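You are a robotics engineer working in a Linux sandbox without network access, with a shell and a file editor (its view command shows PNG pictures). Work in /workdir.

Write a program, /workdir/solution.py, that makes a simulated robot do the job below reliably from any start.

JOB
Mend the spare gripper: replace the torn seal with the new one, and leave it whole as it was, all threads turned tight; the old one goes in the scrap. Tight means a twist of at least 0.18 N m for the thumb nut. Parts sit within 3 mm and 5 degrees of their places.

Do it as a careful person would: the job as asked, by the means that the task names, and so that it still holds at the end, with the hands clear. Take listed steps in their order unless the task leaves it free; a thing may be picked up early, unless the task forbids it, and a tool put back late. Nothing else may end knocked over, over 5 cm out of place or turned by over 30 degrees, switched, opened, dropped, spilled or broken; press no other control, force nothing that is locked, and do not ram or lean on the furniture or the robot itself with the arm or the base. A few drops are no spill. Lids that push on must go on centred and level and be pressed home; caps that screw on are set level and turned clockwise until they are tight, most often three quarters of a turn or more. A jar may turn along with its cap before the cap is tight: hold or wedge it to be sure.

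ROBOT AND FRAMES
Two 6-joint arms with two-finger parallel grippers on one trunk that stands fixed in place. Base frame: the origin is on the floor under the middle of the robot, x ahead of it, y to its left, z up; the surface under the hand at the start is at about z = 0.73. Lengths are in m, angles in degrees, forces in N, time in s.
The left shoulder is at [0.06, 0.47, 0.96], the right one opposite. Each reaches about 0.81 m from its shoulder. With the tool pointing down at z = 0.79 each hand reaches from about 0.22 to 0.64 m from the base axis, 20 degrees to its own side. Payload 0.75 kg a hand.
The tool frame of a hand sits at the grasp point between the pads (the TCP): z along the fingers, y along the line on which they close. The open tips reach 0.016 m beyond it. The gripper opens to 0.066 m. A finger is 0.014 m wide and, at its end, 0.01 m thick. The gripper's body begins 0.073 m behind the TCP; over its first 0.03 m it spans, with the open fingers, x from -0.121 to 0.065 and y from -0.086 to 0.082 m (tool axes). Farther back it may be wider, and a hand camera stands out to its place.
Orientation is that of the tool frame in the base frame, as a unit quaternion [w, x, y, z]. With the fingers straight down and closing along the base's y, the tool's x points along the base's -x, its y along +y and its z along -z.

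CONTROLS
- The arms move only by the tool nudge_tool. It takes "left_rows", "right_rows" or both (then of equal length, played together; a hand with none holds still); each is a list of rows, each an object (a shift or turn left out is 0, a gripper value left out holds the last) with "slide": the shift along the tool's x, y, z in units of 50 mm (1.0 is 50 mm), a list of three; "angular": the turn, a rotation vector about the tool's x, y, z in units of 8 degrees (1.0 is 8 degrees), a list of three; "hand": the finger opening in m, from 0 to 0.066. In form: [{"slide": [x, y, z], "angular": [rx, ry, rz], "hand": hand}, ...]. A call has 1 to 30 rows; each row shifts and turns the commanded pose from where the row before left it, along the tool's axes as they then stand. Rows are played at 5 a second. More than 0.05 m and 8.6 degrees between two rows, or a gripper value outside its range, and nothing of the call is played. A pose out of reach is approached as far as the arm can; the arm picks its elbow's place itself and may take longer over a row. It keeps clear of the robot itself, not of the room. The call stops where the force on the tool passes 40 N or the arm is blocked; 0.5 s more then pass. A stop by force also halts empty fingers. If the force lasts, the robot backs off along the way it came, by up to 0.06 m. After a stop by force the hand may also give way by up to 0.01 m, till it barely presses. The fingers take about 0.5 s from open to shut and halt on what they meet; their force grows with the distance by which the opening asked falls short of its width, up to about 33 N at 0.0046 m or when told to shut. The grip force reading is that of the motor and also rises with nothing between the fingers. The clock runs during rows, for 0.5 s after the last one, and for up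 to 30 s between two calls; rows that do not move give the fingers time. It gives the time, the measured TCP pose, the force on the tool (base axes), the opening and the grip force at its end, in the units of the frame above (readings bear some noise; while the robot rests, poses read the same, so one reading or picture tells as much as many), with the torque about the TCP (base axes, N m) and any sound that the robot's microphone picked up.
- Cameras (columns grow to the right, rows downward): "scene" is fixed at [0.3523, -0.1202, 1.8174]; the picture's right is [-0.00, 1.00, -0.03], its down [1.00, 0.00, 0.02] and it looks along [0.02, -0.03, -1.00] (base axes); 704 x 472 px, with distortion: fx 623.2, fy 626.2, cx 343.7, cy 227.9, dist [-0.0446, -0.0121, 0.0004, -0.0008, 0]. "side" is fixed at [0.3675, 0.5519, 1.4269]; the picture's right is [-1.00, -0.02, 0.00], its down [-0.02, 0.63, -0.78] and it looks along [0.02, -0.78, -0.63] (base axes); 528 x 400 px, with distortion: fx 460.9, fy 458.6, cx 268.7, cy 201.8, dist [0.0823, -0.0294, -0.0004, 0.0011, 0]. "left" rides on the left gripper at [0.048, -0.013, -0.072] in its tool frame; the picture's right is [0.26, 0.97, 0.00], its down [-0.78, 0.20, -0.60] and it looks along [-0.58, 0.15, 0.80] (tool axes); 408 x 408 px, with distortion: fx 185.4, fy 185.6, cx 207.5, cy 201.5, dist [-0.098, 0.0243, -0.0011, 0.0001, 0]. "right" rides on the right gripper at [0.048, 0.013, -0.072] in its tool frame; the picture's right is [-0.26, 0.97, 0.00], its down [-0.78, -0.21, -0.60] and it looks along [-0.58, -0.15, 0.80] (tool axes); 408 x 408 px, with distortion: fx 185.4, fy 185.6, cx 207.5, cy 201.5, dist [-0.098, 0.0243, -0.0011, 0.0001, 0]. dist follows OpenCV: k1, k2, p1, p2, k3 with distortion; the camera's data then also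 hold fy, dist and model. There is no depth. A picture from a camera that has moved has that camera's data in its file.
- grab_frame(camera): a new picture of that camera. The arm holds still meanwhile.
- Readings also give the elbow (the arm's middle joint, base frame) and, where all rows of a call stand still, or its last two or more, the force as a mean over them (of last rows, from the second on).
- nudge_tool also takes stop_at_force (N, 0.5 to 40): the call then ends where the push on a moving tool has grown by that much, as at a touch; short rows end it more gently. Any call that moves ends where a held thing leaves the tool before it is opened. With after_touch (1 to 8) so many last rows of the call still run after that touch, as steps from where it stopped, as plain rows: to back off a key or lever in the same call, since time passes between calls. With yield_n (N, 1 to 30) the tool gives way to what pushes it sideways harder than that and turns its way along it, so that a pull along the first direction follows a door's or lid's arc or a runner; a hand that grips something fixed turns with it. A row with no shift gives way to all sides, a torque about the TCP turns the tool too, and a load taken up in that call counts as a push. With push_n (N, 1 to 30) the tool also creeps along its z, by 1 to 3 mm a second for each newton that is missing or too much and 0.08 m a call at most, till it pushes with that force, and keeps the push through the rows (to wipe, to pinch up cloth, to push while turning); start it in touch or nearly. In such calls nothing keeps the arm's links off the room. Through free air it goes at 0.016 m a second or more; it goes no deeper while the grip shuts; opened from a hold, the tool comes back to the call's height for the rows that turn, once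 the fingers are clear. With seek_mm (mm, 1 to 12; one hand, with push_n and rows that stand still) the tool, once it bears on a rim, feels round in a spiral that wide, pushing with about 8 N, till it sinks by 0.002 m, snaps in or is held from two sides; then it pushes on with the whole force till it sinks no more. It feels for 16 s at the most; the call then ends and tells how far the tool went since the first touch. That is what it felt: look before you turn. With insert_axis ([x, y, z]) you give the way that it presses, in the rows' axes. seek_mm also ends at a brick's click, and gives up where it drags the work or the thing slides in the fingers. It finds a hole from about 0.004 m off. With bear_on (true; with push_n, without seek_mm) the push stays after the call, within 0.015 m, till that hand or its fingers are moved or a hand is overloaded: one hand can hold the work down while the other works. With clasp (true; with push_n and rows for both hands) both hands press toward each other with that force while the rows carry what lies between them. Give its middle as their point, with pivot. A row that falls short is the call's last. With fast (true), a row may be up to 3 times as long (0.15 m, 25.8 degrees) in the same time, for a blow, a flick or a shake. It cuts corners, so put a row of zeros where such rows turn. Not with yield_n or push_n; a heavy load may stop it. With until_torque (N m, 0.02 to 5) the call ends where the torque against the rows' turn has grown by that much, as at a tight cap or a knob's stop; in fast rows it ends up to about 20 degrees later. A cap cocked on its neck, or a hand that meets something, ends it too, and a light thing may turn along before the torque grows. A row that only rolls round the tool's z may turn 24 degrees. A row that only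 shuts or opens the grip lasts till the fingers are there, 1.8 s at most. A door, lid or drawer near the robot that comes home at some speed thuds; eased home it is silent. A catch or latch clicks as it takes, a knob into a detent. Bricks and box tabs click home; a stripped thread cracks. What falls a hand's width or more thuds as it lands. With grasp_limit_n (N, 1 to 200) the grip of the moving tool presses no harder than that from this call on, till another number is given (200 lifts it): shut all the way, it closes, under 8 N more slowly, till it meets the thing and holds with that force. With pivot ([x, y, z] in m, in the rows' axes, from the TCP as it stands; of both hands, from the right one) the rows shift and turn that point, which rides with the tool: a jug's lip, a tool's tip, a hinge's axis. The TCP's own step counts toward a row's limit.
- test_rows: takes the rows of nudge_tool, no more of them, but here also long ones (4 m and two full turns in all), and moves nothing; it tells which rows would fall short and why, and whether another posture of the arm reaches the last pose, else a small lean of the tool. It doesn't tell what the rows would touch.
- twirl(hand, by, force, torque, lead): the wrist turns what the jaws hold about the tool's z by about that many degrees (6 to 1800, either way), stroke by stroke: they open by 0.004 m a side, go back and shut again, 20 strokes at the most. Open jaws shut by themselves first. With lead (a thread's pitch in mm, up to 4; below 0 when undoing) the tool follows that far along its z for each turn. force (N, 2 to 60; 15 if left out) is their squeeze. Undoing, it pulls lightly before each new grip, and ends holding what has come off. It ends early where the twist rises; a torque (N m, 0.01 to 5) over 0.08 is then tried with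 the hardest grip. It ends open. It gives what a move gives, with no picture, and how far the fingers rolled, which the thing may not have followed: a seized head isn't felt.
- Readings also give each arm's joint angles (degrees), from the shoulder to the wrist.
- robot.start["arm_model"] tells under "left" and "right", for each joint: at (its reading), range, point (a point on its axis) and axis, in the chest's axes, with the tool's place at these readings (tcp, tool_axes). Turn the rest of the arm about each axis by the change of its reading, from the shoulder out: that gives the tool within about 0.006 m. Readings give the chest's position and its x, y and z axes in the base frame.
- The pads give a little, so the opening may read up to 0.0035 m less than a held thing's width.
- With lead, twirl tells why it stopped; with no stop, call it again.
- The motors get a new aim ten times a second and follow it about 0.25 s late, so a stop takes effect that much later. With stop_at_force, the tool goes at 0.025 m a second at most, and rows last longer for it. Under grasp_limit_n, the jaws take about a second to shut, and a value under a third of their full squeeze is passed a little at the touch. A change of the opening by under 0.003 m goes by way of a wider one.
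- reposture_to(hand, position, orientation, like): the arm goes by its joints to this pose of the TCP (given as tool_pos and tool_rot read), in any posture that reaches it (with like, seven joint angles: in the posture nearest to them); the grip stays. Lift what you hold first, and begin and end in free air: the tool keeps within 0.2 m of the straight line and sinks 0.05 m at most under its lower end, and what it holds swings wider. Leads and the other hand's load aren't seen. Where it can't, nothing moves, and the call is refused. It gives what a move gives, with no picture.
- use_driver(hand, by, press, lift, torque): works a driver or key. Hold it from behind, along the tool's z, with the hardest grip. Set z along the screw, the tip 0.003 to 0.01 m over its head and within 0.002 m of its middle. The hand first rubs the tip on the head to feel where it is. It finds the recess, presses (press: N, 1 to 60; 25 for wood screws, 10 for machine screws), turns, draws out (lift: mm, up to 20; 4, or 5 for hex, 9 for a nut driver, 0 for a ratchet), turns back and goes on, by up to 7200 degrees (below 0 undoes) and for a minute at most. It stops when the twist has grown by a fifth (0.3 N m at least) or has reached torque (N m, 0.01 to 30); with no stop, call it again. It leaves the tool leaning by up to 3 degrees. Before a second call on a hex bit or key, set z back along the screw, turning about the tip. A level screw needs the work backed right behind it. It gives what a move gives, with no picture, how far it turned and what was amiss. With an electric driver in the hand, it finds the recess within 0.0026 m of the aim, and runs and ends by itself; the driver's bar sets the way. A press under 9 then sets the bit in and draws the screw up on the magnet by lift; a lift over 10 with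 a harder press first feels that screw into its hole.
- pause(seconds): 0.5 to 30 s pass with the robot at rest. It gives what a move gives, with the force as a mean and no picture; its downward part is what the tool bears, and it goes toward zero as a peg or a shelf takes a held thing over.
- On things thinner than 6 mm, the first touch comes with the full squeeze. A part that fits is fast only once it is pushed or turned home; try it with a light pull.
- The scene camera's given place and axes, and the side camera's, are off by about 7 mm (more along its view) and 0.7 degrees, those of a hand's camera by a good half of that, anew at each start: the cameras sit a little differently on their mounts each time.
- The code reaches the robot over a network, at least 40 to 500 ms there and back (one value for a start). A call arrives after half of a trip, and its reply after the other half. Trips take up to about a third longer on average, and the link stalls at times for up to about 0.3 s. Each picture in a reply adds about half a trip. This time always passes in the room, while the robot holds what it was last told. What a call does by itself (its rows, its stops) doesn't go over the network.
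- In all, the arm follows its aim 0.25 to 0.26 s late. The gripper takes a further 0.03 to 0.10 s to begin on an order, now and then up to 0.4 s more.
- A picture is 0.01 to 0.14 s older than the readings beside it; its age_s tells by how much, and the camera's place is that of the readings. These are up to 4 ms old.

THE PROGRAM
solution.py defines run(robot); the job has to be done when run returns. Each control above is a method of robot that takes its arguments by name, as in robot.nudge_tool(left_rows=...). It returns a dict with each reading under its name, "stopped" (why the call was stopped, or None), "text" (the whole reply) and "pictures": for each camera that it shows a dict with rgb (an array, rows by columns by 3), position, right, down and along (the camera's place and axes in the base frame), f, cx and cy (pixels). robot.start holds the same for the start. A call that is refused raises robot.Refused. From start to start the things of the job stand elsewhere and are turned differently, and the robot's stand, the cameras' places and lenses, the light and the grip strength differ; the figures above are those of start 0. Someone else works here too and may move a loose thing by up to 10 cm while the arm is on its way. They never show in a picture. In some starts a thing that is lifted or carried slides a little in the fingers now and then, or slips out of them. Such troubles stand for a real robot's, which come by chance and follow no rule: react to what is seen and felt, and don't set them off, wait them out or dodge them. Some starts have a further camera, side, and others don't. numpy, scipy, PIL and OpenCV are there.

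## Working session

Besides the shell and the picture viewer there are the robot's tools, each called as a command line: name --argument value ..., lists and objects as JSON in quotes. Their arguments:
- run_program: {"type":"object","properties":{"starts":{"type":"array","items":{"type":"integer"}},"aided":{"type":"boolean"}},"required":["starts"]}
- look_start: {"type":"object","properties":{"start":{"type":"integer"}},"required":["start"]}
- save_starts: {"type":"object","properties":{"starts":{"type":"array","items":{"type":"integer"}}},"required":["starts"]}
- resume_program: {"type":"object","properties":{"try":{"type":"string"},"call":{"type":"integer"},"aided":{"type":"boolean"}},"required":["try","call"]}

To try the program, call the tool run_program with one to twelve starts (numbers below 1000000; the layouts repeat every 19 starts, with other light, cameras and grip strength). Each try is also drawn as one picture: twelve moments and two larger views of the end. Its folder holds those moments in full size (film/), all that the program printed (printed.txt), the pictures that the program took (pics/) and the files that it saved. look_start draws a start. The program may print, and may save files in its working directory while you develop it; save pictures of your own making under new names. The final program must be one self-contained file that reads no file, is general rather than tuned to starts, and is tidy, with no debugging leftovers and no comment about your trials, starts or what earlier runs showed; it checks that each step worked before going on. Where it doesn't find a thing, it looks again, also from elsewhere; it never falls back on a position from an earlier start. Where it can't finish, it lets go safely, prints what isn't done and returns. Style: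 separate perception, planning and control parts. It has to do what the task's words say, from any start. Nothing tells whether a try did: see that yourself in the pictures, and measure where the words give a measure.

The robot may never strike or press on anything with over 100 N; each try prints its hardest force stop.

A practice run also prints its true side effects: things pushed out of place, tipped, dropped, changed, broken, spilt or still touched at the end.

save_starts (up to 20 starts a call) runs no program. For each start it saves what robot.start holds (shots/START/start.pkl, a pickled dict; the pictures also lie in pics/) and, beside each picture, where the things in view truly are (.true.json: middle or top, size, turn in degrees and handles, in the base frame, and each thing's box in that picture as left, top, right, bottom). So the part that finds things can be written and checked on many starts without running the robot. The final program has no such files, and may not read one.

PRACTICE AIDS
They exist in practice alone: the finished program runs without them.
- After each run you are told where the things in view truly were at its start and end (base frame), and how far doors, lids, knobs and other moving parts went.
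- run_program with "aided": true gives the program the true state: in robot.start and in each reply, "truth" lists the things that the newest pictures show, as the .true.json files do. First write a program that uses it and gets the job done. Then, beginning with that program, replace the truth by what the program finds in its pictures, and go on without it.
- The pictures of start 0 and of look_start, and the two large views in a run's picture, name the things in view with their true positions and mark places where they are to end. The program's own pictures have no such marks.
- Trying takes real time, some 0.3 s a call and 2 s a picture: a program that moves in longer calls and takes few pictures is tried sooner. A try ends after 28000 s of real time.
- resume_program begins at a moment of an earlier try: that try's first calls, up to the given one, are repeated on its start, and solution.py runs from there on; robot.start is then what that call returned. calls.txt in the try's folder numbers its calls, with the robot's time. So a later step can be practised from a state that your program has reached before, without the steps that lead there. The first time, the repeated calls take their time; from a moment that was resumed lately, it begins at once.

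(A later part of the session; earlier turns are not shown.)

```bash
cd /workdir; cat src/e_kinematics.py src/f_planning.py
```

```text
# ----------------------------------------------------------------------------
# Planning: the arms' geometry
# ----------------------------------------------------------------------------

def about_y(angle):
    c, s = np.cos(angle), np.sin(angle)
    return np.array([[c, 0, s], [0, 1, 0], [-s, 0, c]])


def about_z(angle):
    c, s = np.cos(angle), np.sin(angle)
    return np.array([[c, -s, 0], [s, c, 0], [0, 0, 1]])


class Linkage:
    """An arm's six angles: waist, shoulder (from upright), elbow, forearm roll, wrist bend and wrist roll."""

    def __init__(self, model, chest):
        points, tcp = apply(chest, model["point"]), apply(chest, model["tcp"])
        self.shoulder = points[1]
        self.upper, self.fore, self.hand = np.linalg.norm(np.diff([*points[[1, 3, 5]], tcp], axis=0), axis=1)
        axes = Rotation.from_matrix(chest[:3, :3] @ np.array(model["tool_axes"]).T).as_matrix()
        joints = [0, 1, 3, 4, 5, 6]
        zero = self.angles(pose(tcp, axes)) - np.array(model["at"])[joints] * DEG
        self.limits = np.array(model["range"])[joints] * DEG + (zero * [0, 1, 1, 0, 1, 0])[:, None]

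    def chain(self, q):
        """The tool's pose, and a point on and the direction of each joint's axis."""
        waist = about_z(q[0])
        upper, fore = waist @ about_y(q[1]), waist @ about_y(q[1] + q[2])
        rolled = fore @ about_z(q[3])
        tool = rolled @ about_y(q[4]) @ about_z(q[5])
        elbow = self.shoulder + self.upper * upper[:, 2]
        wrist = elbow + self.fore * fore[:, 2]
        points = np.array([self.shoulder, self.shoulder, elbow, wrist, wrist, wrist])
        axes = np.array([waist[:, 2], waist[:, 1], waist[:, 1], fore[:, 2], rolled[:, 1], tool[:, 2]])
        return pose(wrist + self.hand * tool[:, 2], tool), points, axes

    def tool(self, q):
        return self.chain(q)[0]

    def jacobian(self, q, point=None):
        T, points, axes = self.chain(q)
        return np.r_[np.cross(axes, (T[:3, 3] if point is None else point) - points).T, axes.T]

    def angles(self, T):
        """The elbow-up angles for a pose of the tool; the arm is stretched out if that lies too far."""
        x, y, z = T[:3, 3] - self.hand * T[:3, 2] - self.shoulder
        waist, out = np.arctan2(y, x), np.hypot(x, y)
        cosine = (out * out + z * z - self.upper ** 2 - self.fore ** 2) / (2 * self.upper * self.fore)
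        elbow = np.arccos(np.clip(cosine, -1, 1))
        shoulder = np.arctan2(out, z) - np.arctan2(self.fore * np.sin(elbow), self.upper + self.fore * np.cos(elbow))
        R = (about_z(waist) @ about_y(shoulder + elbow)).T @ T[:3, :3]
        return np.array([waist, shoulder, elbow, np.arctan2(R[1, 2], R[0, 2]),
                         np.arccos(np.clip(R[2, 2], -1, 1)), np.arctan2(R[2, 1], -R[2, 0])])

    def room(self, q):
        """The least angle by which a posture keeps from a joint's stop, a stretched elbow or a straight wrist."""
        stops = np.minimum(q - self.limits[:, 0], self.limits[:, 1] - q).min()
        return min(stops, q[2] - 14 * DEG, q[4] - 14 * DEG, 80 * DEG - abs(q[3]))


def lean_and_yaw(T):
    """Splits a tool's turn into a yaw about the upright and a lean from pointing straight down."""
    axis = np.cross((0, 0, -1), T[:3, 2])
    lean = unit(axis) * np.arctan2(np.linalg.norm(axis), -T[2, 2])
    return lean, yaw_of(turn(*-lean) @ T @ inv(FLIP))


def trace(start, end, angles_for, pace):
    """Poses a row apart on the straight line to the end, rolling the way that the wrist allows."""
    (lean0, yaw0), (lean1, yaw1) = lean_and_yaw(start), lean_and_yaw(end)
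    joints = angles_for(end) - angles_for(start)
    spin = joints[0] - joints[5] + wrap(yaw1 - yaw0 - joints[0] + joints[5])
    line = end[:3, 3] - start[:3, 3]
    count = max(np.linalg.norm(line) / pace, np.hypot(spin, 1.5 * np.linalg.norm(lean1 - lean0)) / (7.8 * DEG))
    return [pose(start[:3, 3] + part * line, rot(lean0 + part * (lean1 - lean0)) @ about_z(yaw0 + part * spin)) @ FLIP
            for part in np.linspace(0, 1, int(np.ceil(count + 1e-9)) + 1)[1:]]


def eased(path):
    """The path smoothed so that it starts and ends gently."""
    padded = np.r_[path[:1], path, path[-1:], path[-1:]]
    return (padded[:-2] + padded[1:-1] + padded[2:]) / 3


# ----------------------------------------------------------------------------
# Planning: grasps, places and routes that keep clear of everything
# ----------------------------------------------------------------------------

PLATFORM = box(0.2, 0.8, 0, 0.885, (-0.007, 0))
WRIST = np.concatenate([
    lattice(mm(*range(-45, 41, 12)), mm(*range(-88, 89, 11)), mm(-69)),
    lattice(mm(*range(-125, -45, 11)), mm(*range(-30, 31, 12)), mm(-69)),
    lattice(mm(46, 58, 70), mm(*range(-30, 31, 12)), mm(-62)),
    lattice(mm(-125, 70), mm(-30, -10, 10, 30), mm(-85, -105, -125)),
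    lattice(mm(-45, -15, 15, 40), mm(-88, 88), mm(-85, -105)),
    lattice(mm(-45, 0, 45), mm(-45, 0, 45), mm(-140, -170, -200, -230))])


@lru_cache(64)
def hand_points(opening):
    """Points all over the hand, in the tool's frame."""
    jaws = []
    for z in np.arange(16, -70, -7):
        low, high, thick = (np.interp(-z, [-16, 15, 33, 60], values)
                            for values in ([-7, -13, -19, -28], [8, 14.5, 18, 22], [10, 15, 24, 36]))
        across = opening / 2 + np.linspace(0, thick, 3) * MM
        jaws.append(lattice(np.linspace(low, high, 3) * MM, np.r_[across, -across], [z * MM]))
    return np.concatenate([*jaws, WRIST])


def thing_points(kind):
    """Points all over the box round a thing, in its own frame."""
    low, high = kind.hull.min(0), kind.hull.max(0)
    return lattice(*(np.linspace(a, b, 2 + int((b - a) / (11 * MM))) for a, b in zip(low, high)))


class Terrain:
    """How high everything on the bench reaches over each cell of the map, with a margin all round."""

    def __init__(self, bench, without=None, margin=3.5 * MM):
        self.level = bench.level
        known = np.zeros(MAP_SHAPE, np.float32)
        if bench.tray.pose is not None:
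            paint(known, map_pixels(apply(bench.tray.pose, TRAY.hull)), TRAY_FLOOR, 0)
        for corners in sorted([PLATFORM, *bench.solids(without)], key=lambda corners: corners[:, 2].max()):
            paint(known, map_pixels(corners), corners[:, 2].max() - self.level + 0.75 * margin, margin)
        self.height = np.maximum(bench.strange, known)
        self.empty, self.airy = (cv2.distanceTransform(np.uint8(free), cv2.DIST_L2, 5) * CELL
                                 for free in (bench.bare & (self.height == 0), self.height < 70 * MM))

    def clearance(self, T, points):
        points = apply(T, points)
        return (points[:, 2] - self.level - self.height[cells(points)]).min()

    def grounded(self, kind, T):
        """The pose let down or raised on to the table or the tray's floor, if it is near that."""
        floor = self.level + min(self.height[cells(apply(T, kind.middle))], TRAY_FLOOR)
        height = apply(T, kind.hull)[:, 2].min() - floor
        return shift(z=-height) @ T if height < 5 * MM else T


class Grasp:
    """A pose of the tool in a thing's frame. It may be taken `spare` less deep; `ready` ones suit the seat."""

    def __init__(self, centre, closing, lean, depth, spare, width, cost, ready):
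        approach = rot(np.array(closing) * lean * DEG) @ (0, 0, -1)
        self.T = pose(centre + (depth - TIP_REACH) * approach, np.c_[np.cross(closing, approach), closing, approach])
        self.spare, self.width, self.cost, self.ready = spare, width, cost, ready
        self.opening, self.release = min(OPEN, width + 20 * MM), min(OPEN, width + 10 * MM)


def slab_grasps(kind):
    width, thick = np.ptp(kind.hull, axis=0)[[0, 2]]
    return [Grasp(mm(0, along, 0), (side, 0, 0), lean, depth, depth + thick - 5 * MM, width,
                  0.004 * abs(along) + 0.005 * abs(lean) - 8 * depth, abs(along) <= 20 and abs(lean) <= 20)
            for along in (0, 10, -10, 20, -20, 35, -35, 50, -50, 64, -64) for lean in range(-50, 51, 10)
            for depth in (mm(3.5) if kind is PLATE else mm(3.5, 9)) for side in (1, -1)]


def nut_grasps():
    return [Grasp(mm(0, 0, 10), (1, 0, 0), lean, 9.5 * MM, 7 * MM, 24.5 * MM, 0.1 * (lean != 0), lean == 0)
            for lean in (0, 20, -20, 35, -35, 42, -42, 50, -50, 130, -130, 138, -138, 145, -145)]


def finger_grasps():
    grasps = []
    for side in (1, -1):
        for lean in (0, 20, -20, 35, -35, 42, -42, 50, -50):
            cost = 0.1 * (lean != 0) + 0.25 * (side > 0) * (lean == 0)
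            grasps.append(Grasp(mm(0, -3, 42), (side, 0, 0), lean, 8 * MM, 7 * MM, 19.5 * MM, cost, lean == 0))
            for closing, width in (((side, 0, 0), 25.5 * MM), ((0, side, 0), 24 * MM)):
                grasps.append(Grasp(mm(0, 0, 18), closing, lean, 5 * MM, 6 * MM, width, 0.4, False))
    return grasps


GRASPS = {kind: sorted(grasps, key=lambda grasp: grasp.cost) for kind, grasps in [
    (NUT, nut_grasps()), (FINGER, finger_grasps()),
    *((kind, slab_grasps(kind)) for kind in (PLATE, NEW_SEAL, TORN_SEAL))]}


class Hold:
    """How a hand holds a thing, or is going to: T is the thing's pose in the tool's frame."""

    def __init__(self, thing, grasp, T):
        self.thing, self.grasp, self.T = thing, grasp, T


class Plan:
    """Which arm takes the thing from its place with the tool where, and at which pose it lets it go."""

    def __init__(self, arm, hold, place, tool, goal, cost):
        self.arm, self.hold, self.place, self.tool, self.goal, self.cost = arm, hold, place, tool, goal, cost
        self.final = False


def backed(T, distance):
    return T @ shift(z=-distance)


def hover_height(hold):
    """How far back from a grasp the finger tips are clear of the thing."""
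    return min(TIP_REACH - apply(hold.T, hold.thing.kind.hull)[:, 2].min() + 30 * MM, 70 * MM)


def strain(arm, T):
    """A cost for how near a pose comes to the arm's limits; infinite beyond them."""
    room = arm.linkage.room(arm.linkage.angles(T) - arm.calibration.offsets(arm.side))
    return np.inf if room < 3 * DEG else 0.12 * max(0.0, 1 - room / (20 * DEG))


def forearm_clear(arm, T, terrain):
    elbow, wrist = arm.linkage.chain(arm.linkage.angles(T))[1][2:4]
    girth = mm(0, 0, -45) + lattice(mm(-35, 0, 35), mm(-35, 0, 35), [0])
    return terrain.clearance(np.eye(4), (np.linspace(elbow, wrist, 14)[:, None] + girth).reshape(-1, 3)) > 0


def roll_of(arm, T):
    return arm.linkage.angles(T)[5]


def feasible_grasps(arm, thing, place, terrain, ready_only=False, bound=np.inf):
    """The grasps that this arm can make on a thing at this place, as (cost, tool pose, hold), cheapest first."""
    for grasp in GRASPS[thing.kind]:
        if grasp.cost > bound:
            return
        for alike in thing.kind.alike if thing.kind is NUT else [np.eye(4)]:
            T = place @ alike @ grasp.T
            if T[2, 2] > -np.cos(56 * DEG) or abs(T[2, 1]) > np.sin(40 * DEG) or (ready_only and not grasp.ready):
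                continue
            cost = grasp.cost + max(strain(arm, T), strain(arm, backed(T, 45 * MM)))
            if cost == np.inf:
                continue
            points = hand_points(grasp.opening)
            short = max(0.0, 0.5 * MM - terrain.clearance(T, points)) / -T[2, 2]
            T = backed(T, short)
            if short <= grasp.spare and forearm_clear(arm, T, terrain) and all(
                    terrain.clearance(backed(T, back), points) > 0 for back in mm(0, 20, 40)):
                yield cost + 16 * short, T, Hold(thing, grasp, inv(T) @ place @ alike)


def best_goal(arm, hold, start, goals, terrain, bound=np.inf):
    """The cheapest of the goals (cost, pose) at which the hand can let the thing go, and its cost."""
    best, back, roll = None, inv(hold.T), roll_of(arm, start)
    points = hand_points(hold.grasp.release)
    for cost, goal in goals:
        T = goal @ back
        if cost >= bound:
            break
        if T[2, 2] > -np.cos(56 * DEG):
            continue
        cost += strain(arm, T) + 0.04 * abs(roll_of(arm, T) - roll)
        if cost < bound and strain(arm, backed(T, 45 * MM)) < np.inf:
            short = max(0.0, -terrain.clearance(T, points))
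            T = shift(z=short) @ T
            if short < 4.5 * MM and terrain.clearance(backed(T, 30 * MM), points) > 0 and forearm_clear(arm, T, terrain):
                best, bound = shift(z=short) @ goal, cost + 6 * short
    return best, bound


def plan_transfer(arm, thing, place, goals, terrain, ready_only=False):
    """The cheapest pair of a grasp and a goal, or None."""
    plan = None
    for cost, T, hold in feasible_grasps(arm, thing, place, terrain, ready_only) if goals else ():
        bound = plan.cost if plan else np.inf
        if hold.grasp.cost + goals[0][0] + 0.05 >= bound:
            break
        cost += 0.02 * abs(roll_of(arm, T) - arm.q[5])
        goal, rest = best_goal(arm, hold, T, goals, terrain, bound - cost)
        if goal is not None and cost + rest < bound:
            plan = Plan(arm, hold, place, T, goal, cost + rest)
    return plan


def seat_goals(bench, thing):
    return [(0.0, bench.stand @ bench.seat_of(thing) @ alike) for alike in thing.kind.alike]


def tray_goals(bench):
    """Poses for a seal in the tray: flat in its middle if the hand has room there."""
    goals = [(0.01 * abs(x) + 0.003 * abs(y) + 0.02 * abs(tilt),
              bench.tray.pose @ shift(x * MM, y * MM, TRAY_FLOOR) @ TORN_SEAL.resting((0, tilt)) @ alike)
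             for x in (0, 5, -5) for y in (0, 14, -14) for tilt in (0, 8, -8, 16, -16, 24, -24)
             for alike in TORN_SEAL.alike]
    return sorted(goals, key=lambda goal: goal[0])


def distance_to_lane(points, start, end):
    lane = end - start
    part = np.clip(np.sum((points - start) * lane, -1) / (np.sum(lane * lane, -1) + 1e-9), 0, 1)
    return np.linalg.norm(points - start - part[..., None] * lane, axis=-1)


def spot_costs(bench, thing, spots, near):
    """Spots cost more the longer the ways to and from them are, and the more they are in other things' ways."""
    kind, home = thing.kind, bench.stand[:2, 3]
    out = np.linalg.norm(spots - home, axis=1)
    cost = (0.5 if kind.slab else 0.25) * (out + np.linalg.norm(spots - near[:2], axis=1)) + np.maximum(out - 0.33, 0)
    for other in bench.things:
        for place in (other.pose, other.spot) if other is not thing else ():
            if place is not None:
                there, sizes = place[:2, 3], np.minimum([kind.radius, other.kind.radius], 0.06)
                tall = (kind is FINGER) != (other.kind is FINGER)
                away = np.minimum(distance_to_lane(spots, home, there), distance_to_lane(there, home, spots))
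                cost += (2 if tall else 0.5) * np.maximum(sizes.max() + 35 * MM - away, 0)
                cost += 6 * np.maximum(sizes.sum() + (80 if tall and (kind.slab or other.kind.slab) else 45) * MM - np.linalg.norm(spots - there, axis=1), 0)
    return cost


def table_goals(bench, thing, worker, arm, terrain, rest, near):
    """Poses on the bare table that the arm reaches, and from which the worker can take the thing again."""
    spots = lattice(*(np.arange(low, high, 0.01) for low, high in zip(MAP_LOW, MAP_HIGH)), [bench.level])
    room = terrain.empty[cells(spots)]
    reach = np.max([np.linalg.norm((spots - each.linkage.shoulder)[:, :2], axis=1) for each in (worker, arm)], 0)
    usable = (room > 35 * MM) & (reach < 0.61)
    spots = spots[usable]
    costs = spot_costs(bench, thing, spots[:, :2], near) + 3 * np.maximum(55 * MM - room[usable], 0)
    costs += 3 * np.maximum(0.115 - terrain.airy[cells(spots)], 0)
    turns = [turn(z=yaw * DEG) @ rest for yaw in range(0, 360, 15 if thing.kind.slab else 30)]
    footprints = np.array([apply(T, thing_points(thing.kind)) for T in turns])
    goals, tried = [], np.zeros((0, 3))
    for k in np.argsort(costs):
        if len(goals) > 90 or len(tried) > 120:
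            break
        if np.all(np.linalg.norm(tried - spots[k], axis=1) > 19 * MM):
            tried = np.r_[tried, spots[k:k + 1]]
            for j in np.flatnonzero(terrain.empty[cells(spots[k] + footprints)].min(1) > 12 * MM):
                goal = shift(*spots[k]) @ turns[j]
                again = (grasp[0] for grasp in feasible_grasps(worker, thing, goal, terrain, True, 0.04))
                cost = next(again, np.inf) if rest[2, 2] > 0.9 else 0.0
                if cost < 0.25:
                    goals.append((costs[k] + cost, goal))
    return sorted(goals, key=lambda goal: goal[0])


def plan_move(bench, arms, thing, destination):
    """The next move toward the destination: straight there, or else to the table for a better grasp."""
    worker, terrain = arms[0], Terrain(bench, thing)
    place = bench.where(thing) if thing.seated else terrain.grounded(thing.kind, thing.pose)
    if destination != "table":
        goals = seat_goals(bench, thing) if destination == "seat" else tray_goals(bench)
        plan = plan_transfer(worker, thing, place, goals, terrain, ready_only=destination == "seat")
        if plan:
            plan.final = True
            return plan
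    able = [arm for arm in arms if any(feasible_grasps(arm, thing, place, terrain))]
    for rest in thing.kind.rests:
        plans = [plan_transfer(arm, thing, place, table_goals(bench, thing, worker, arm, terrain, rest, place[:3, 3]), terrain)
                 for arm in able]
        if any(plans):
            return min(filter(None, plans), key=lambda plan: plan.cost)
    return None


def reserve_spots(bench, worker, helper):
    """Keeps the nearest room for the cover plate, and room where the new seal can change hands."""
    for thing, arm in ((bench.seal, helper), (bench.plate, worker)):
        near, terrain = bench.where(thing)[:3, 3], Terrain(bench, thing)
        goals = table_goals(bench, thing, worker, arm, terrain, thing.kind.rests[0], near)
        thing.spot = goals[0][1] if goals else None


def route(arm, goal, terrain, points, margin=18 * MM):
    """Poses that lead to the goal as low as they can, drawn taut over whatever is in the way."""
    track = [arm.tool, *trace(arm.tool, goal, arm.angles_for, 12 * MM)]
    ceiling = max(track[0][2, 3], goal[2, 3], terrain.level + 0.3)
    heights = [min(T[2, 3] + max(0.0, margin - terrain.clearance(T, points)), ceiling) for T in track]
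    poses, here = [], 0
    while True:
        poses.append(shift(z=heights[here] - track[here][2, 3]) @ track[here])
        if here == len(track) - 1:
            return poses
        slopes = (np.array(heights[here + 1:]) - heights[here]) / np.arange(1, len(track) - here)
        here += 1 + np.flatnonzero(slopes > slopes.max() - 0.1 * MM)[-1]


def viewpoint(arm, target, height, terrain, yaw=0.0):
    """A pose from which the hand's camera has a point in sight: over it, or as near as the arm gets. Or None."""
    outward = unit(target[:2] - arm.linkage.shoulder[:2])
    facing, points = np.arctan2(outward[1], outward[0]), hand_points(OPEN)
    for back in np.arange(0, 0.26, 0.03):
        T = upright((*(target[:2] - back * outward), terrain.level + height), yaw + facing * min(back / 0.09, 1)) @ FLIP
        T = shift(z=np.clip(30 * MM - terrain.clearance(T, points), 0, max(0.33 - height, 0))) @ T
        if strain(arm, T) < 0.06 and terrain.clearance(T, points) > 20 * MM:
            return T
    return None


def home_of(arm):
    return upright((0.3, 0.75 * arm.linkage.shoulder[1], TABLE + 0.32)) @ FLIP
```

```bash
cd /workdir; cat src/b_vision.py
```

```text
# ----------------------------------------------------------------------------
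# Perception: pictures, shapes and the edge fit
# ----------------------------------------------------------------------------

class Picture:
    """One camera picture with its lens and the pose that was reported for it."""

    def __init__(self, data):
        self.rgb = np.ascontiguousarray(data["rgb"][:, :, :3], np.uint8)
        self.height, self.width = self.rgb.shape[:2]
        self.K = np.array([[data["f"], 0, data["cx"]], [0, data.get("fy", data["f"]), data["cy"]], [0, 0, 1.0]])
        self.dist = np.array(data.get("dist", np.zeros(5)), float)
        axes = np.array([data["right"], data["down"], data["along"]], float).T
        self.reported = pose(data["position"], Rotation.from_matrix(axes).as_matrix())
        self.lab = self._balanced_lab()
        smooth = cv2.GaussianBlur(self.lab, (0, 0), 0.6)
        self.dx = cv2.Scharr(smooth, cv2.CV_32F, 1, 0, scale=1 / 32)
        self.dy = cv2.Scharr(smooth, cv2.CV_32F, 0, 1, scale=1 / 32)

    def _balanced_lab(self):
        """Lab colours, scaled so that the bench and the walls come out a fixed neutral grey."""
        rgb = self.rgb.astype(np.float32) / 255
        flat = rgb[::3, ::3].reshape(-1, 3)
        top, low = flat.max(1), flat.min(1)
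        plain = (top - low < 0.33 * top) & (top < 0.98) & (top > 0.45 * np.percentile(top, 90))
        grey = np.median(flat[plain] if plain.sum() > 50 else flat, 0) + 1e-3
        self.balanced = rgb * (0.62 / grey).astype(np.float32)
        return cv2.cvtColor(np.clip(self.balanced, 0, 1), cv2.COLOR_RGB2Lab)

    def project(self, points):
        """Pixels of points given in the camera's frame."""
        z = np.maximum(points[..., 2], 1e-4)
        x, y = np.clip(points[..., 0] / z, -3, 3), np.clip(points[..., 1] / z, -3, 3)
        k1, k2, p1, p2, k3 = self.dist
        r2 = x * x + y * y
        bounded = np.minimum(r2, 2.0 * (self.width / self.K[0, 0]) ** 2 / 3)
        radial = 1 + bounded * (k1 + bounded * (k2 + bounded * k3))
        u = x * radial + 2 * p1 * x * y + p2 * (r2 + 2 * x * x)
        v = y * radial + 2 * p2 * x * y + p1 * (r2 + 2 * y * y)
        return np.stack([u * self.K[0, 0] + self.K[0, 2], v * self.K[1, 1] + self.K[1, 2]], -1)

    def rays(self, pixels):
        """Directions (z = 1) in the camera's frame through the given pixels."""
        pixels = np.asarray(pixels, float).reshape(-1, 1, 2)
        stop = (cv2.TERM_CRITERIA_COUNT, 20, 0)
        xy = cv2.undistortPointsIter(pixels, self.K, self.dist, None, None, stop)[:, 0]
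        return np.c_[xy, np.ones(len(xy))]

    def inside(self, pixels, border=2):
        u, v = pixels[..., 0], pixels[..., 1]
        return (u > border) & (v > border) & (u < self.width - 1 - border) & (v < self.height - 1 - border)

    @staticmethod
    def sample(image, pixels):
        grid = np.atleast_3d(pixels.T).T.astype(np.float32) if pixels.ndim == 2 else pixels.astype(np.float32)
        values = cv2.remap(image, grid[..., 0], grid[..., 1], cv2.INTER_LINEAR, borderMode=cv2.BORDER_REPLICATE)
        return values[0] if pixels.ndim == 2 else values


# What an edge looks like: the direction, in Lab, in which the inside differs from the outside.
ANY = (0.0, 0.0, 0.0)
DARK = (-1.0, 0.0, 0.0)
LIGHT = (1.0, 0.0, 0.0)
YELLOW = (0.0, 0.1, 1.0)
BLUE = (0.0, 0.0, -1.0)
NAVY = (-0.7, 0.0, -0.7)
RED = (0.0, 1.0, 0.3)


class Shape:
    """Edge samples of a rigid thing, and the convex solids with which it hides others."""

    FIELDS = ("point", "tangent", "face", "wall", "outward", "look", "outline_only", "crease_only", "weight")

    def __init__(self):
        self.samples = {name: [] for name in self.FIELDS}
        self.solids = []
        self.corners = []

    def add(self, point, tangent, face, wall, outward=None, look=ANY, only=None, weight=1.0):
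        """Edge points between two faces; `outward` leads away from the side that `look` describes."""
        count = len(point)
        outward = wall if outward is None else outward
        for name, value in zip(self.FIELDS[:6], (point, unit(tangent), unit(face), unit(wall), unit(outward), look)):
            self.samples[name].append(np.broadcast_to(np.asarray(value, float), (count, 3)))
        for name, value in zip(self.FIELDS[6:], (only == "outline", only == "crease", weight)):
            self.samples[name].append(np.full(count, value))

    def line(self, a, b, face, wall, pitch=2.5 * MM, **options):
        a, b = np.asarray(a, float), np.asarray(b, float)
        count = max(2, round(float(np.linalg.norm(b - a)) / pitch))
        t = (np.arange(count)[:, None] + 1) / (count + 1)
        self.add(a + t * (b - a), b - a, face, wall, **options)

    def circle(self, centre, radius, up, hole=False, count=32, **options):
        angle = (np.arange(count) + 0.5) * 2 * np.pi / count
        radial = np.c_[np.cos(angle), np.sin(angle), np.zeros(count)]
        wall = -radial if hole else radial
        face = np.array([0, 0, up])
        self.add(np.asarray(centre) + radius * radial, np.cross([0, 0, 1], radial), face,
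                 face if hole else wall, outward=-wall if hole else None, **options)

    def opening(self, centre, half_x, half_y, **options):
        """The rim of a rectangular hole in a face that looks up."""
        signs = np.array([[1, 1, 0], [-1, 1, 0], [-1, -1, 0], [1, -1, 0]])
        corner = np.asarray(centre) + signs * [half_x, half_y, 0]
        for k in range(4):
            outward = signs[k] + signs[(k + 1) % 4]
            self.line(corner[k], corner[(k + 1) % 4], (0, 0, 1), (0, 0, 1), outward=outward, **options)

    def solid(self, corners):
        corners = np.asarray(corners, float)
        self.solids.append(np.unique(np.round(ConvexHull(corners).equations, 7), axis=0))
        self.corners.append(corners)

    def block(self, low, high, z0, z1, top=None, edges="tsb", hides=True, **options):
        """A box, or with `top` a tapered one; `edges` picks its top, side and bottom edges."""
        def ring(lo, hi, z):
            return np.array([[hi[0], hi[1], z], [lo[0], hi[1], z], [lo[0], lo[1], z], [hi[0], lo[1], z]])
        under, over = ring(low, high, z0), ring(*(top or (low, high)), z1)
        walls = [np.cross(under[(k + 1) % 4] - under[k], over[k] - under[k]) for k in range(4)]
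        for k in range(4):
            following = (k + 1) % 4
            if "t" in edges:
                self.line(over[k], over[following], (0, 0, 1), walls[k], **options)
            if "b" in edges:
                self.line(under[k], under[following], (0, 0, -1), walls[k], **options)
            if "s" in edges:
                self.line(under[k], over[k], walls[k - 1], walls[k], **options)
        if hides:
            self.solid(np.r_[under, over])

    def cylinder(self, centre, radius, z0, z1):
        angle = np.arange(12) * np.pi / 6
        ring = np.asarray(centre) + radius * np.c_[np.cos(angle), np.sin(angle)]
        self.solid(np.r_[np.c_[ring, np.full(12, z0)], np.c_[ring, np.full(12, z1)]])

    def include(self, other, T=np.eye(4), edges=True):
        if edges:
            for name in self.FIELDS:
                value = getattr(other, name)
                if name == "point":
                    value = apply(T, value)
                elif name in ("tangent", "face", "wall", "outward"):
                    value = value @ T[:3, :3].T
                self.samples[name].append(value)
        for corners in other.corners:
            self.solid(apply(T, corners))
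        return self

    def done(self):
        for name, parts in self.samples.items():
            setattr(self, name, np.concatenate(parts) if parts else np.zeros((0, 3)))
        most = max(map(len, self.solids))
        self.planes = np.array([np.resize(planes, (most, 4)) for planes in self.solids], np.float32).transpose(1, 0, 2)
        return self

    def thinned(self, count):
        """A copy with at most so many samples."""
        thin = Shape()
        thin.planes = self.planes
        for name in self.FIELDS:
            setattr(thin, name, getattr(self, name)[::len(self.point) // count + 1])
        return thin

    def hides(self, eye, points, margin=0.0):
        """Which of the points cannot be seen from the eye; all in the shape's frame."""
        start = np.float32(self.planes[..., :3] @ eye + self.planes[..., 3] - margin)[..., None]
        rate = self.planes[..., :3] @ np.float32(points - eye).T + np.float32(1e-12)
        crossing = -start / rate
        enter = np.where(rate < 0, crossing, 0).max(0)
        leave = np.where(rate < 0, 1, crossing).min(0)
        return (np.maximum(enter, 0) < np.minimum(leave, 1)).any(0)


class Outline:
    """The visible edge samples of a shape at pose T in the camera's frame, and how they move with it."""

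    def __init__(self, picture, shape, T, blockers=(), spacing=1.5):
        eye = inv(T)[:3, 3]
        sight = unit(eye - shape.point)
        front_face = np.sum(sight * shape.face, 1) > 0
        front_wall = np.sum(sight * shape.wall, 1) > 0
        keep = front_face | front_wall
        keep &= ~(shape.outline_only & front_face & front_wall)
        keep &= ~(shape.crease_only & (front_face != front_wall))
        seen = apply(T, shape.point)
        pixel = picture.project(seen)
        keep &= picture.inside(pixel, 3) & (seen[:, 2] > 0.01)
        index = np.flatnonzero(keep)
        index = index[~shape.hides(eye, shape.point[index], -0.15 * MM)]
        for blocker, place, margin in blockers:
            back = inv(place)
            index = index[~blocker.hides(back[:3, 3], apply(back, seen[index]), margin)]
        R, point = T[:3, :3], shape.point[index]
        seen, pixel = seen[index], pixel[index]
        lens = np.stack([(picture.project(seen + 1e-5 * axis) - pixel) / 1e-5 for axis in R.T], -1)

        def flow(direction):
            return np.einsum("nij,nj->ni", lens, direction[index])

        along = flow(shape.tangent)
        normal = unit(along[:, ::-1] * [1, -1])
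        outline = (front_face != front_wall)[index, None]
        away = np.where(outline, flow(shape.face + shape.wall), flow(shape.outward))
        normal *= np.where(np.sum(normal * away, 1) < 0, -1, 1)[:, None]
        pull = np.einsum("ni,nij->nj", normal, lens)
        self.index, self.pixel, self.normal = index, pixel, normal
        self.jacobian = np.c_[pull, np.cross(point, pull)]
        self.look = shape.look[index]
        self.weight = shape.weight[index] * np.clip(np.linalg.norm(along, axis=1) * 2.5 * MM / spacing, 0.1, 1)


class EdgeEvidence:
    """Colour steps found across each sample of an outline, within `reach` pixels."""

    PITCH = 0.5
    FAINT, CLEAR = 0.8, 3.0

    def __init__(self, picture, outline, reach):
        self.outline = outline
        self.offset = np.arange(-reach, reach + 0.01, self.PITCH)
        normal = outline.normal[:, None]
        tangent = normal[..., ::-1] * [1, -1]
        grid = outline.pixel[:, None] + self.offset[None, :, None] * normal
        dx = sum(picture.sample(picture.dx, grid + side * tangent) for side in (-0.7, 0.7)) / 2
        dy = sum(picture.sample(picture.dy, grid + side * tangent) for side in (-0.7, 0.7)) / 2
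        across = dx * normal[..., :1] + dy * normal[..., 1:]
        lengthwise = dx * tangent[..., :1] + dy * tangent[..., 1:]
        look = outline.look[:, None]
        free = ~outline.look.any(1)[:, None]
        strength = np.where(free, np.linalg.norm(across, axis=2), -np.sum(across * look, 2))
        askew = np.where(free, np.linalg.norm(lengthwise, axis=2), np.abs(np.sum(lengthwise * look, 2)))
        before, here, after = strength[:, :-2], strength[:, 1:-1], strength[:, 2:]
        peak = (here > before) & (here >= after) & (here > self.FAINT)
        straight = np.clip(2 - 3.5 * askew[:, 1:-1] / np.maximum(here, 1e-6), 0, 1)
        excess = np.maximum(here - self.FAINT, 0)
        quality = np.where(peak, straight * excess / (excess + self.CLEAR), 0)
        where = self.offset[1:-1] + self.PITCH * 0.5 * (before - after) / np.minimum(before - 2 * here + after, -1e-9)
        best = np.argsort(-quality, 1)[:, :max(3, int(reach // 2) + 2)]
        self.quality = np.take_along_axis(quality, best, 1)
        self.where = np.where(self.quality > 0, np.take_along_axis(where, best, 1), 1e3)

    def support(self, moved, sigma):
        """Support from each candidate step when the samples have moved so many pixels."""
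        return self.quality * np.exp(-0.5 * ((self.where - moved[..., None]) / sigma) ** 2)

    def score(self, moved, sigma):
        return np.log1p(self.support(moved, sigma).max(-1) / 0.15) @ self.outline.weight

    def equations(self, moved, sigma):
        """Weights and aims (pixels) of the samples for one step of the robust fit."""
        support = self.support(moved, sigma)
        share = support / (support.sum(1, keepdims=True) + 0.1)
        total = share.sum(1)
        return total * self.outline.weight, (share * self.where).sum(1) / np.maximum(total, 1e-9)


class Fit:
    """A shape's pose in the camera's frame, its covariance and how well the picture bears it out."""

    def __init__(self, T, covariance, information=np.zeros((6, 6)), match=0.0, count=0.0, score=0.0):
        self.T, self.covariance, self.information = T, covariance, information
        self.match, self.count, self.score = match, count, score


EDGE_NOISE = 0.9


def settle_edges(evidence, twist, prior_twist, prior_information, sigmas):
    """Robust least squares on linearised edges; returns the twist and the edges' information."""
    J = evidence.outline.jacobian
    for sigma in sigmas:
        weight, aim = evidence.equations(J @ twist, sigma)
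        weight = weight / max(EDGE_NOISE, sigma) ** 2
        information = J.T @ (J * weight[:, None])
        twist = np.linalg.solve(information + prior_information,
                                J.T @ (weight * aim) + prior_information @ prior_twist)
    return twist, information


def polish(picture, shape, T, prior, prior_information, blockers, rounds=2):
    """Draws the shape onto the nearest edges."""
    for _ in range(rounds):
        outline = Outline(picture, shape, T, blockers)
        if len(outline.index) < 6:
            return None
        evidence = EdgeEvidence(picture, outline, 3.5)
        twist, information = settle_edges(evidence, np.zeros(6), gap(T, prior), prior_information, (1.0, 0.8, 0.6, 0.6))
        T = T @ step(twist)
    moved = outline.jacobian @ twist
    off = gap(prior, T)
    count = outline.weight.sum()
    match = (evidence.support(moved, 0.8).max(1) > 0.12) @ outline.weight / count
    score = 0.5 * (evidence.score(moved, 0.7) - 0.35 * count) - 0.5 * off @ prior_information @ off
    return Fit(T, np.linalg.inv(information + prior_information), information, match, count, score)


def fit_shape(picture, shape, prior, covariance, blockers=(), tries=4):
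    """The most likely pose of a shape near a prior one, both in the camera's frame; None if out of sight."""
    outline = Outline(picture, shape, prior, blockers)
    if len(outline.index) < 6:
        return None
    J = outline.jacobian
    prior_information = np.linalg.inv(covariance)
    doubt = np.percentile(np.sqrt(np.einsum("ni,ij,nj->n", J, covariance, J)), 80)
    evidence = EdgeEvidence(picture, outline, float(np.clip(np.ceil(2.5 * doubt + 2), 4, 16)))
    normal = np.random.default_rng(0).standard_normal((300, 6))
    normal[0] = 0
    twists = normal @ np.linalg.cholesky(covariance).T
    coarse = float(np.clip(0.4 * doubt, 1.0, 2.5))
    ranking = np.argsort(-(0.5 * evidence.score(twists @ J.T, coarse) - 0.25 * np.sum(normal ** 2, 1)))
    found = []
    for k in [0, *ranking[:3 * tries]]:
        twist, _ = settle_edges(evidence, twists[k], np.zeros(6), prior_information, np.geomspace(coarse, 0.7, 6))
        found.append((0.5 * evidence.score(J @ twist, 0.8) - 0.5 * twist @ prior_information @ twist, twist))
    distinct = []
    for _, twist in sorted(found, key=lambda entry: -entry[0]):
        if all(np.abs(J @ (twist - other)).max() > 1.0 for other in distinct):
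            distinct.append(twist)
    fits = [polish(picture, shape, prior @ step(twist), prior, prior_information, blockers)
            for twist in distinct[:tries]]
    return max((fit for fit in fits if fit), key=lambda fit: fit.score, default=None)


class TopView(Picture):
    """A picture redrawn on the table's plane, as if its camera had looked straight down."""

    CELL = 2 * MM
    WAYS = 16

    def __init__(self, picture, camera, level, low, high):
        eye = camera[:3, 3]
        x, y = np.meshgrid(np.arange(low[0], high[0], self.CELL), np.arange(low[1], high[1], self.CELL), indexing="ij")
        seen = apply(inv(camera), np.stack([x, y, np.full_like(x, level)], -1))
        pixel = picture.project(seen)
        self.valid = picture.inside(pixel) & (seen[..., 2] > 0.02)
        self.grain = np.linalg.norm(seen, axis=2) ** 1.5 / np.sqrt(eye[2] - level) / picture.K[0, 0]
        self.camera = pose(eye, [[0, 1, 0], [1, 0, 0], [0, 0, -1]])
        self.height, self.width = x.shape
        focal, (row, column) = (eye[2] - level) / self.CELL, (eye[:2] - low) / self.CELL
        self.K = np.array([[focal, 0, column], [0, focal, row], [0, 0, 1]])
        self.lab = picture.sample(cv2.GaussianBlur(picture.lab, (0, 0), 0.6), pixel)
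        smooth = cv2.GaussianBlur(self.lab, (0, 0), 0.7)
        gain = np.clip(self.grain / self.CELL, 1, 3).astype(np.float32)[..., None]
        self.dx = cv2.Scharr(smooth, cv2.CV_32F, 1, 0, scale=1 / 32) * gain
        self.dy = cv2.Scharr(smooth, cv2.CV_32F, 0, 1, scale=1 / 32) * gain

    def project(self, points):
        return points[..., :2] / np.maximum(points[..., 2:], 1e-4) * self.K[0, 0] + self.K[:2, 2]

    def inside(self, pixels, border=0):
        return np.ones(pixels.shape[:-1], bool)

    def answers(self, look, slack):
        """For each way that an edge with this look may face, how well each cell speaks for one nearby."""
        maps = []
        for angle in np.arange(self.WAYS) * 2 * np.pi / self.WAYS:
            c, s = np.float32([np.cos(angle), np.sin(angle)])
            across, lengthwise = self.dx * c + self.dy * s, self.dy * c - self.dx * s
            if any(look):
                strength, askew = -across @ np.float32(look), np.abs(lengthwise @ np.float32(look))
            else:
                strength, askew = np.linalg.norm(across, axis=2), np.linalg.norm(lengthwise, axis=2)
            excess = np.maximum(strength - 0.7, 0)
            quality = excess / (excess + 1.5) * np.clip(2 - 3.2 * askew / np.maximum(strength, 1e-6), 0, 1)
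            maps.append(cv2.GaussianBlur(cv2.dilate(quality, disc(slack / self.CELL)), (0, 0), 0.8))
        clutter = cv2.blur(np.mean(maps, 0), (15, 15))
        return (np.array(maps) - clutter - 0.15) * self.valid


def disc(radius):
    side = 2 * int(round(radius)) + 1
    return cv2.getStructuringElement(cv2.MORPH_ELLIPSE, (side, side))


def sweep(top, shape, rests, tiles, slack):
    """Slides a shape, in each of the rests, over the tiles; returns the best pose on each, best first."""
    shape = shape.thinned(260)
    looks, layer = np.unique(shape.look, axis=0, return_inverse=True)
    maps = np.concatenate([top.answers(look, slack) for look in looks])
    back, found = inv(top.camera), []
    for centre, half in tiles:
        steps = np.arange(-half, half + 1e-6, 1.5 * slack)
        for rest in rests:
            T = shift(*centre) @ rest
            outline = Outline(top, shape, back @ T)
            index, normal = outline.index, outline.normal
            way = np.round(np.arctan2(normal[:, 1], normal[:, 0]) * top.WAYS / (2 * np.pi)).astype(int) % top.WAYS
            moved = top.K[0, 0] / apply(back @ T, shape.point[index])[:, 2:] * steps
            columns, rows = np.round(outline.pixel.T[..., None] + moved).astype(int)
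            votes = maps[(layer.ravel()[index] * top.WAYS + way)[:, None, None],
                         np.clip(rows, 0, top.height - 1)[:, :, None], np.clip(columns, 0, top.width - 1)[:, None]]
            score = np.tensordot(outline.weight / (outline.weight.sum() + 1e-9), votes, 1)
            row, column = np.unravel_index(score.argmax(), score.shape)
            found.append((score[row, column], shift(steps[row], steps[column]) @ T))
    return [T for _, T in sorted(found, key=lambda entry: -entry[0])]
```

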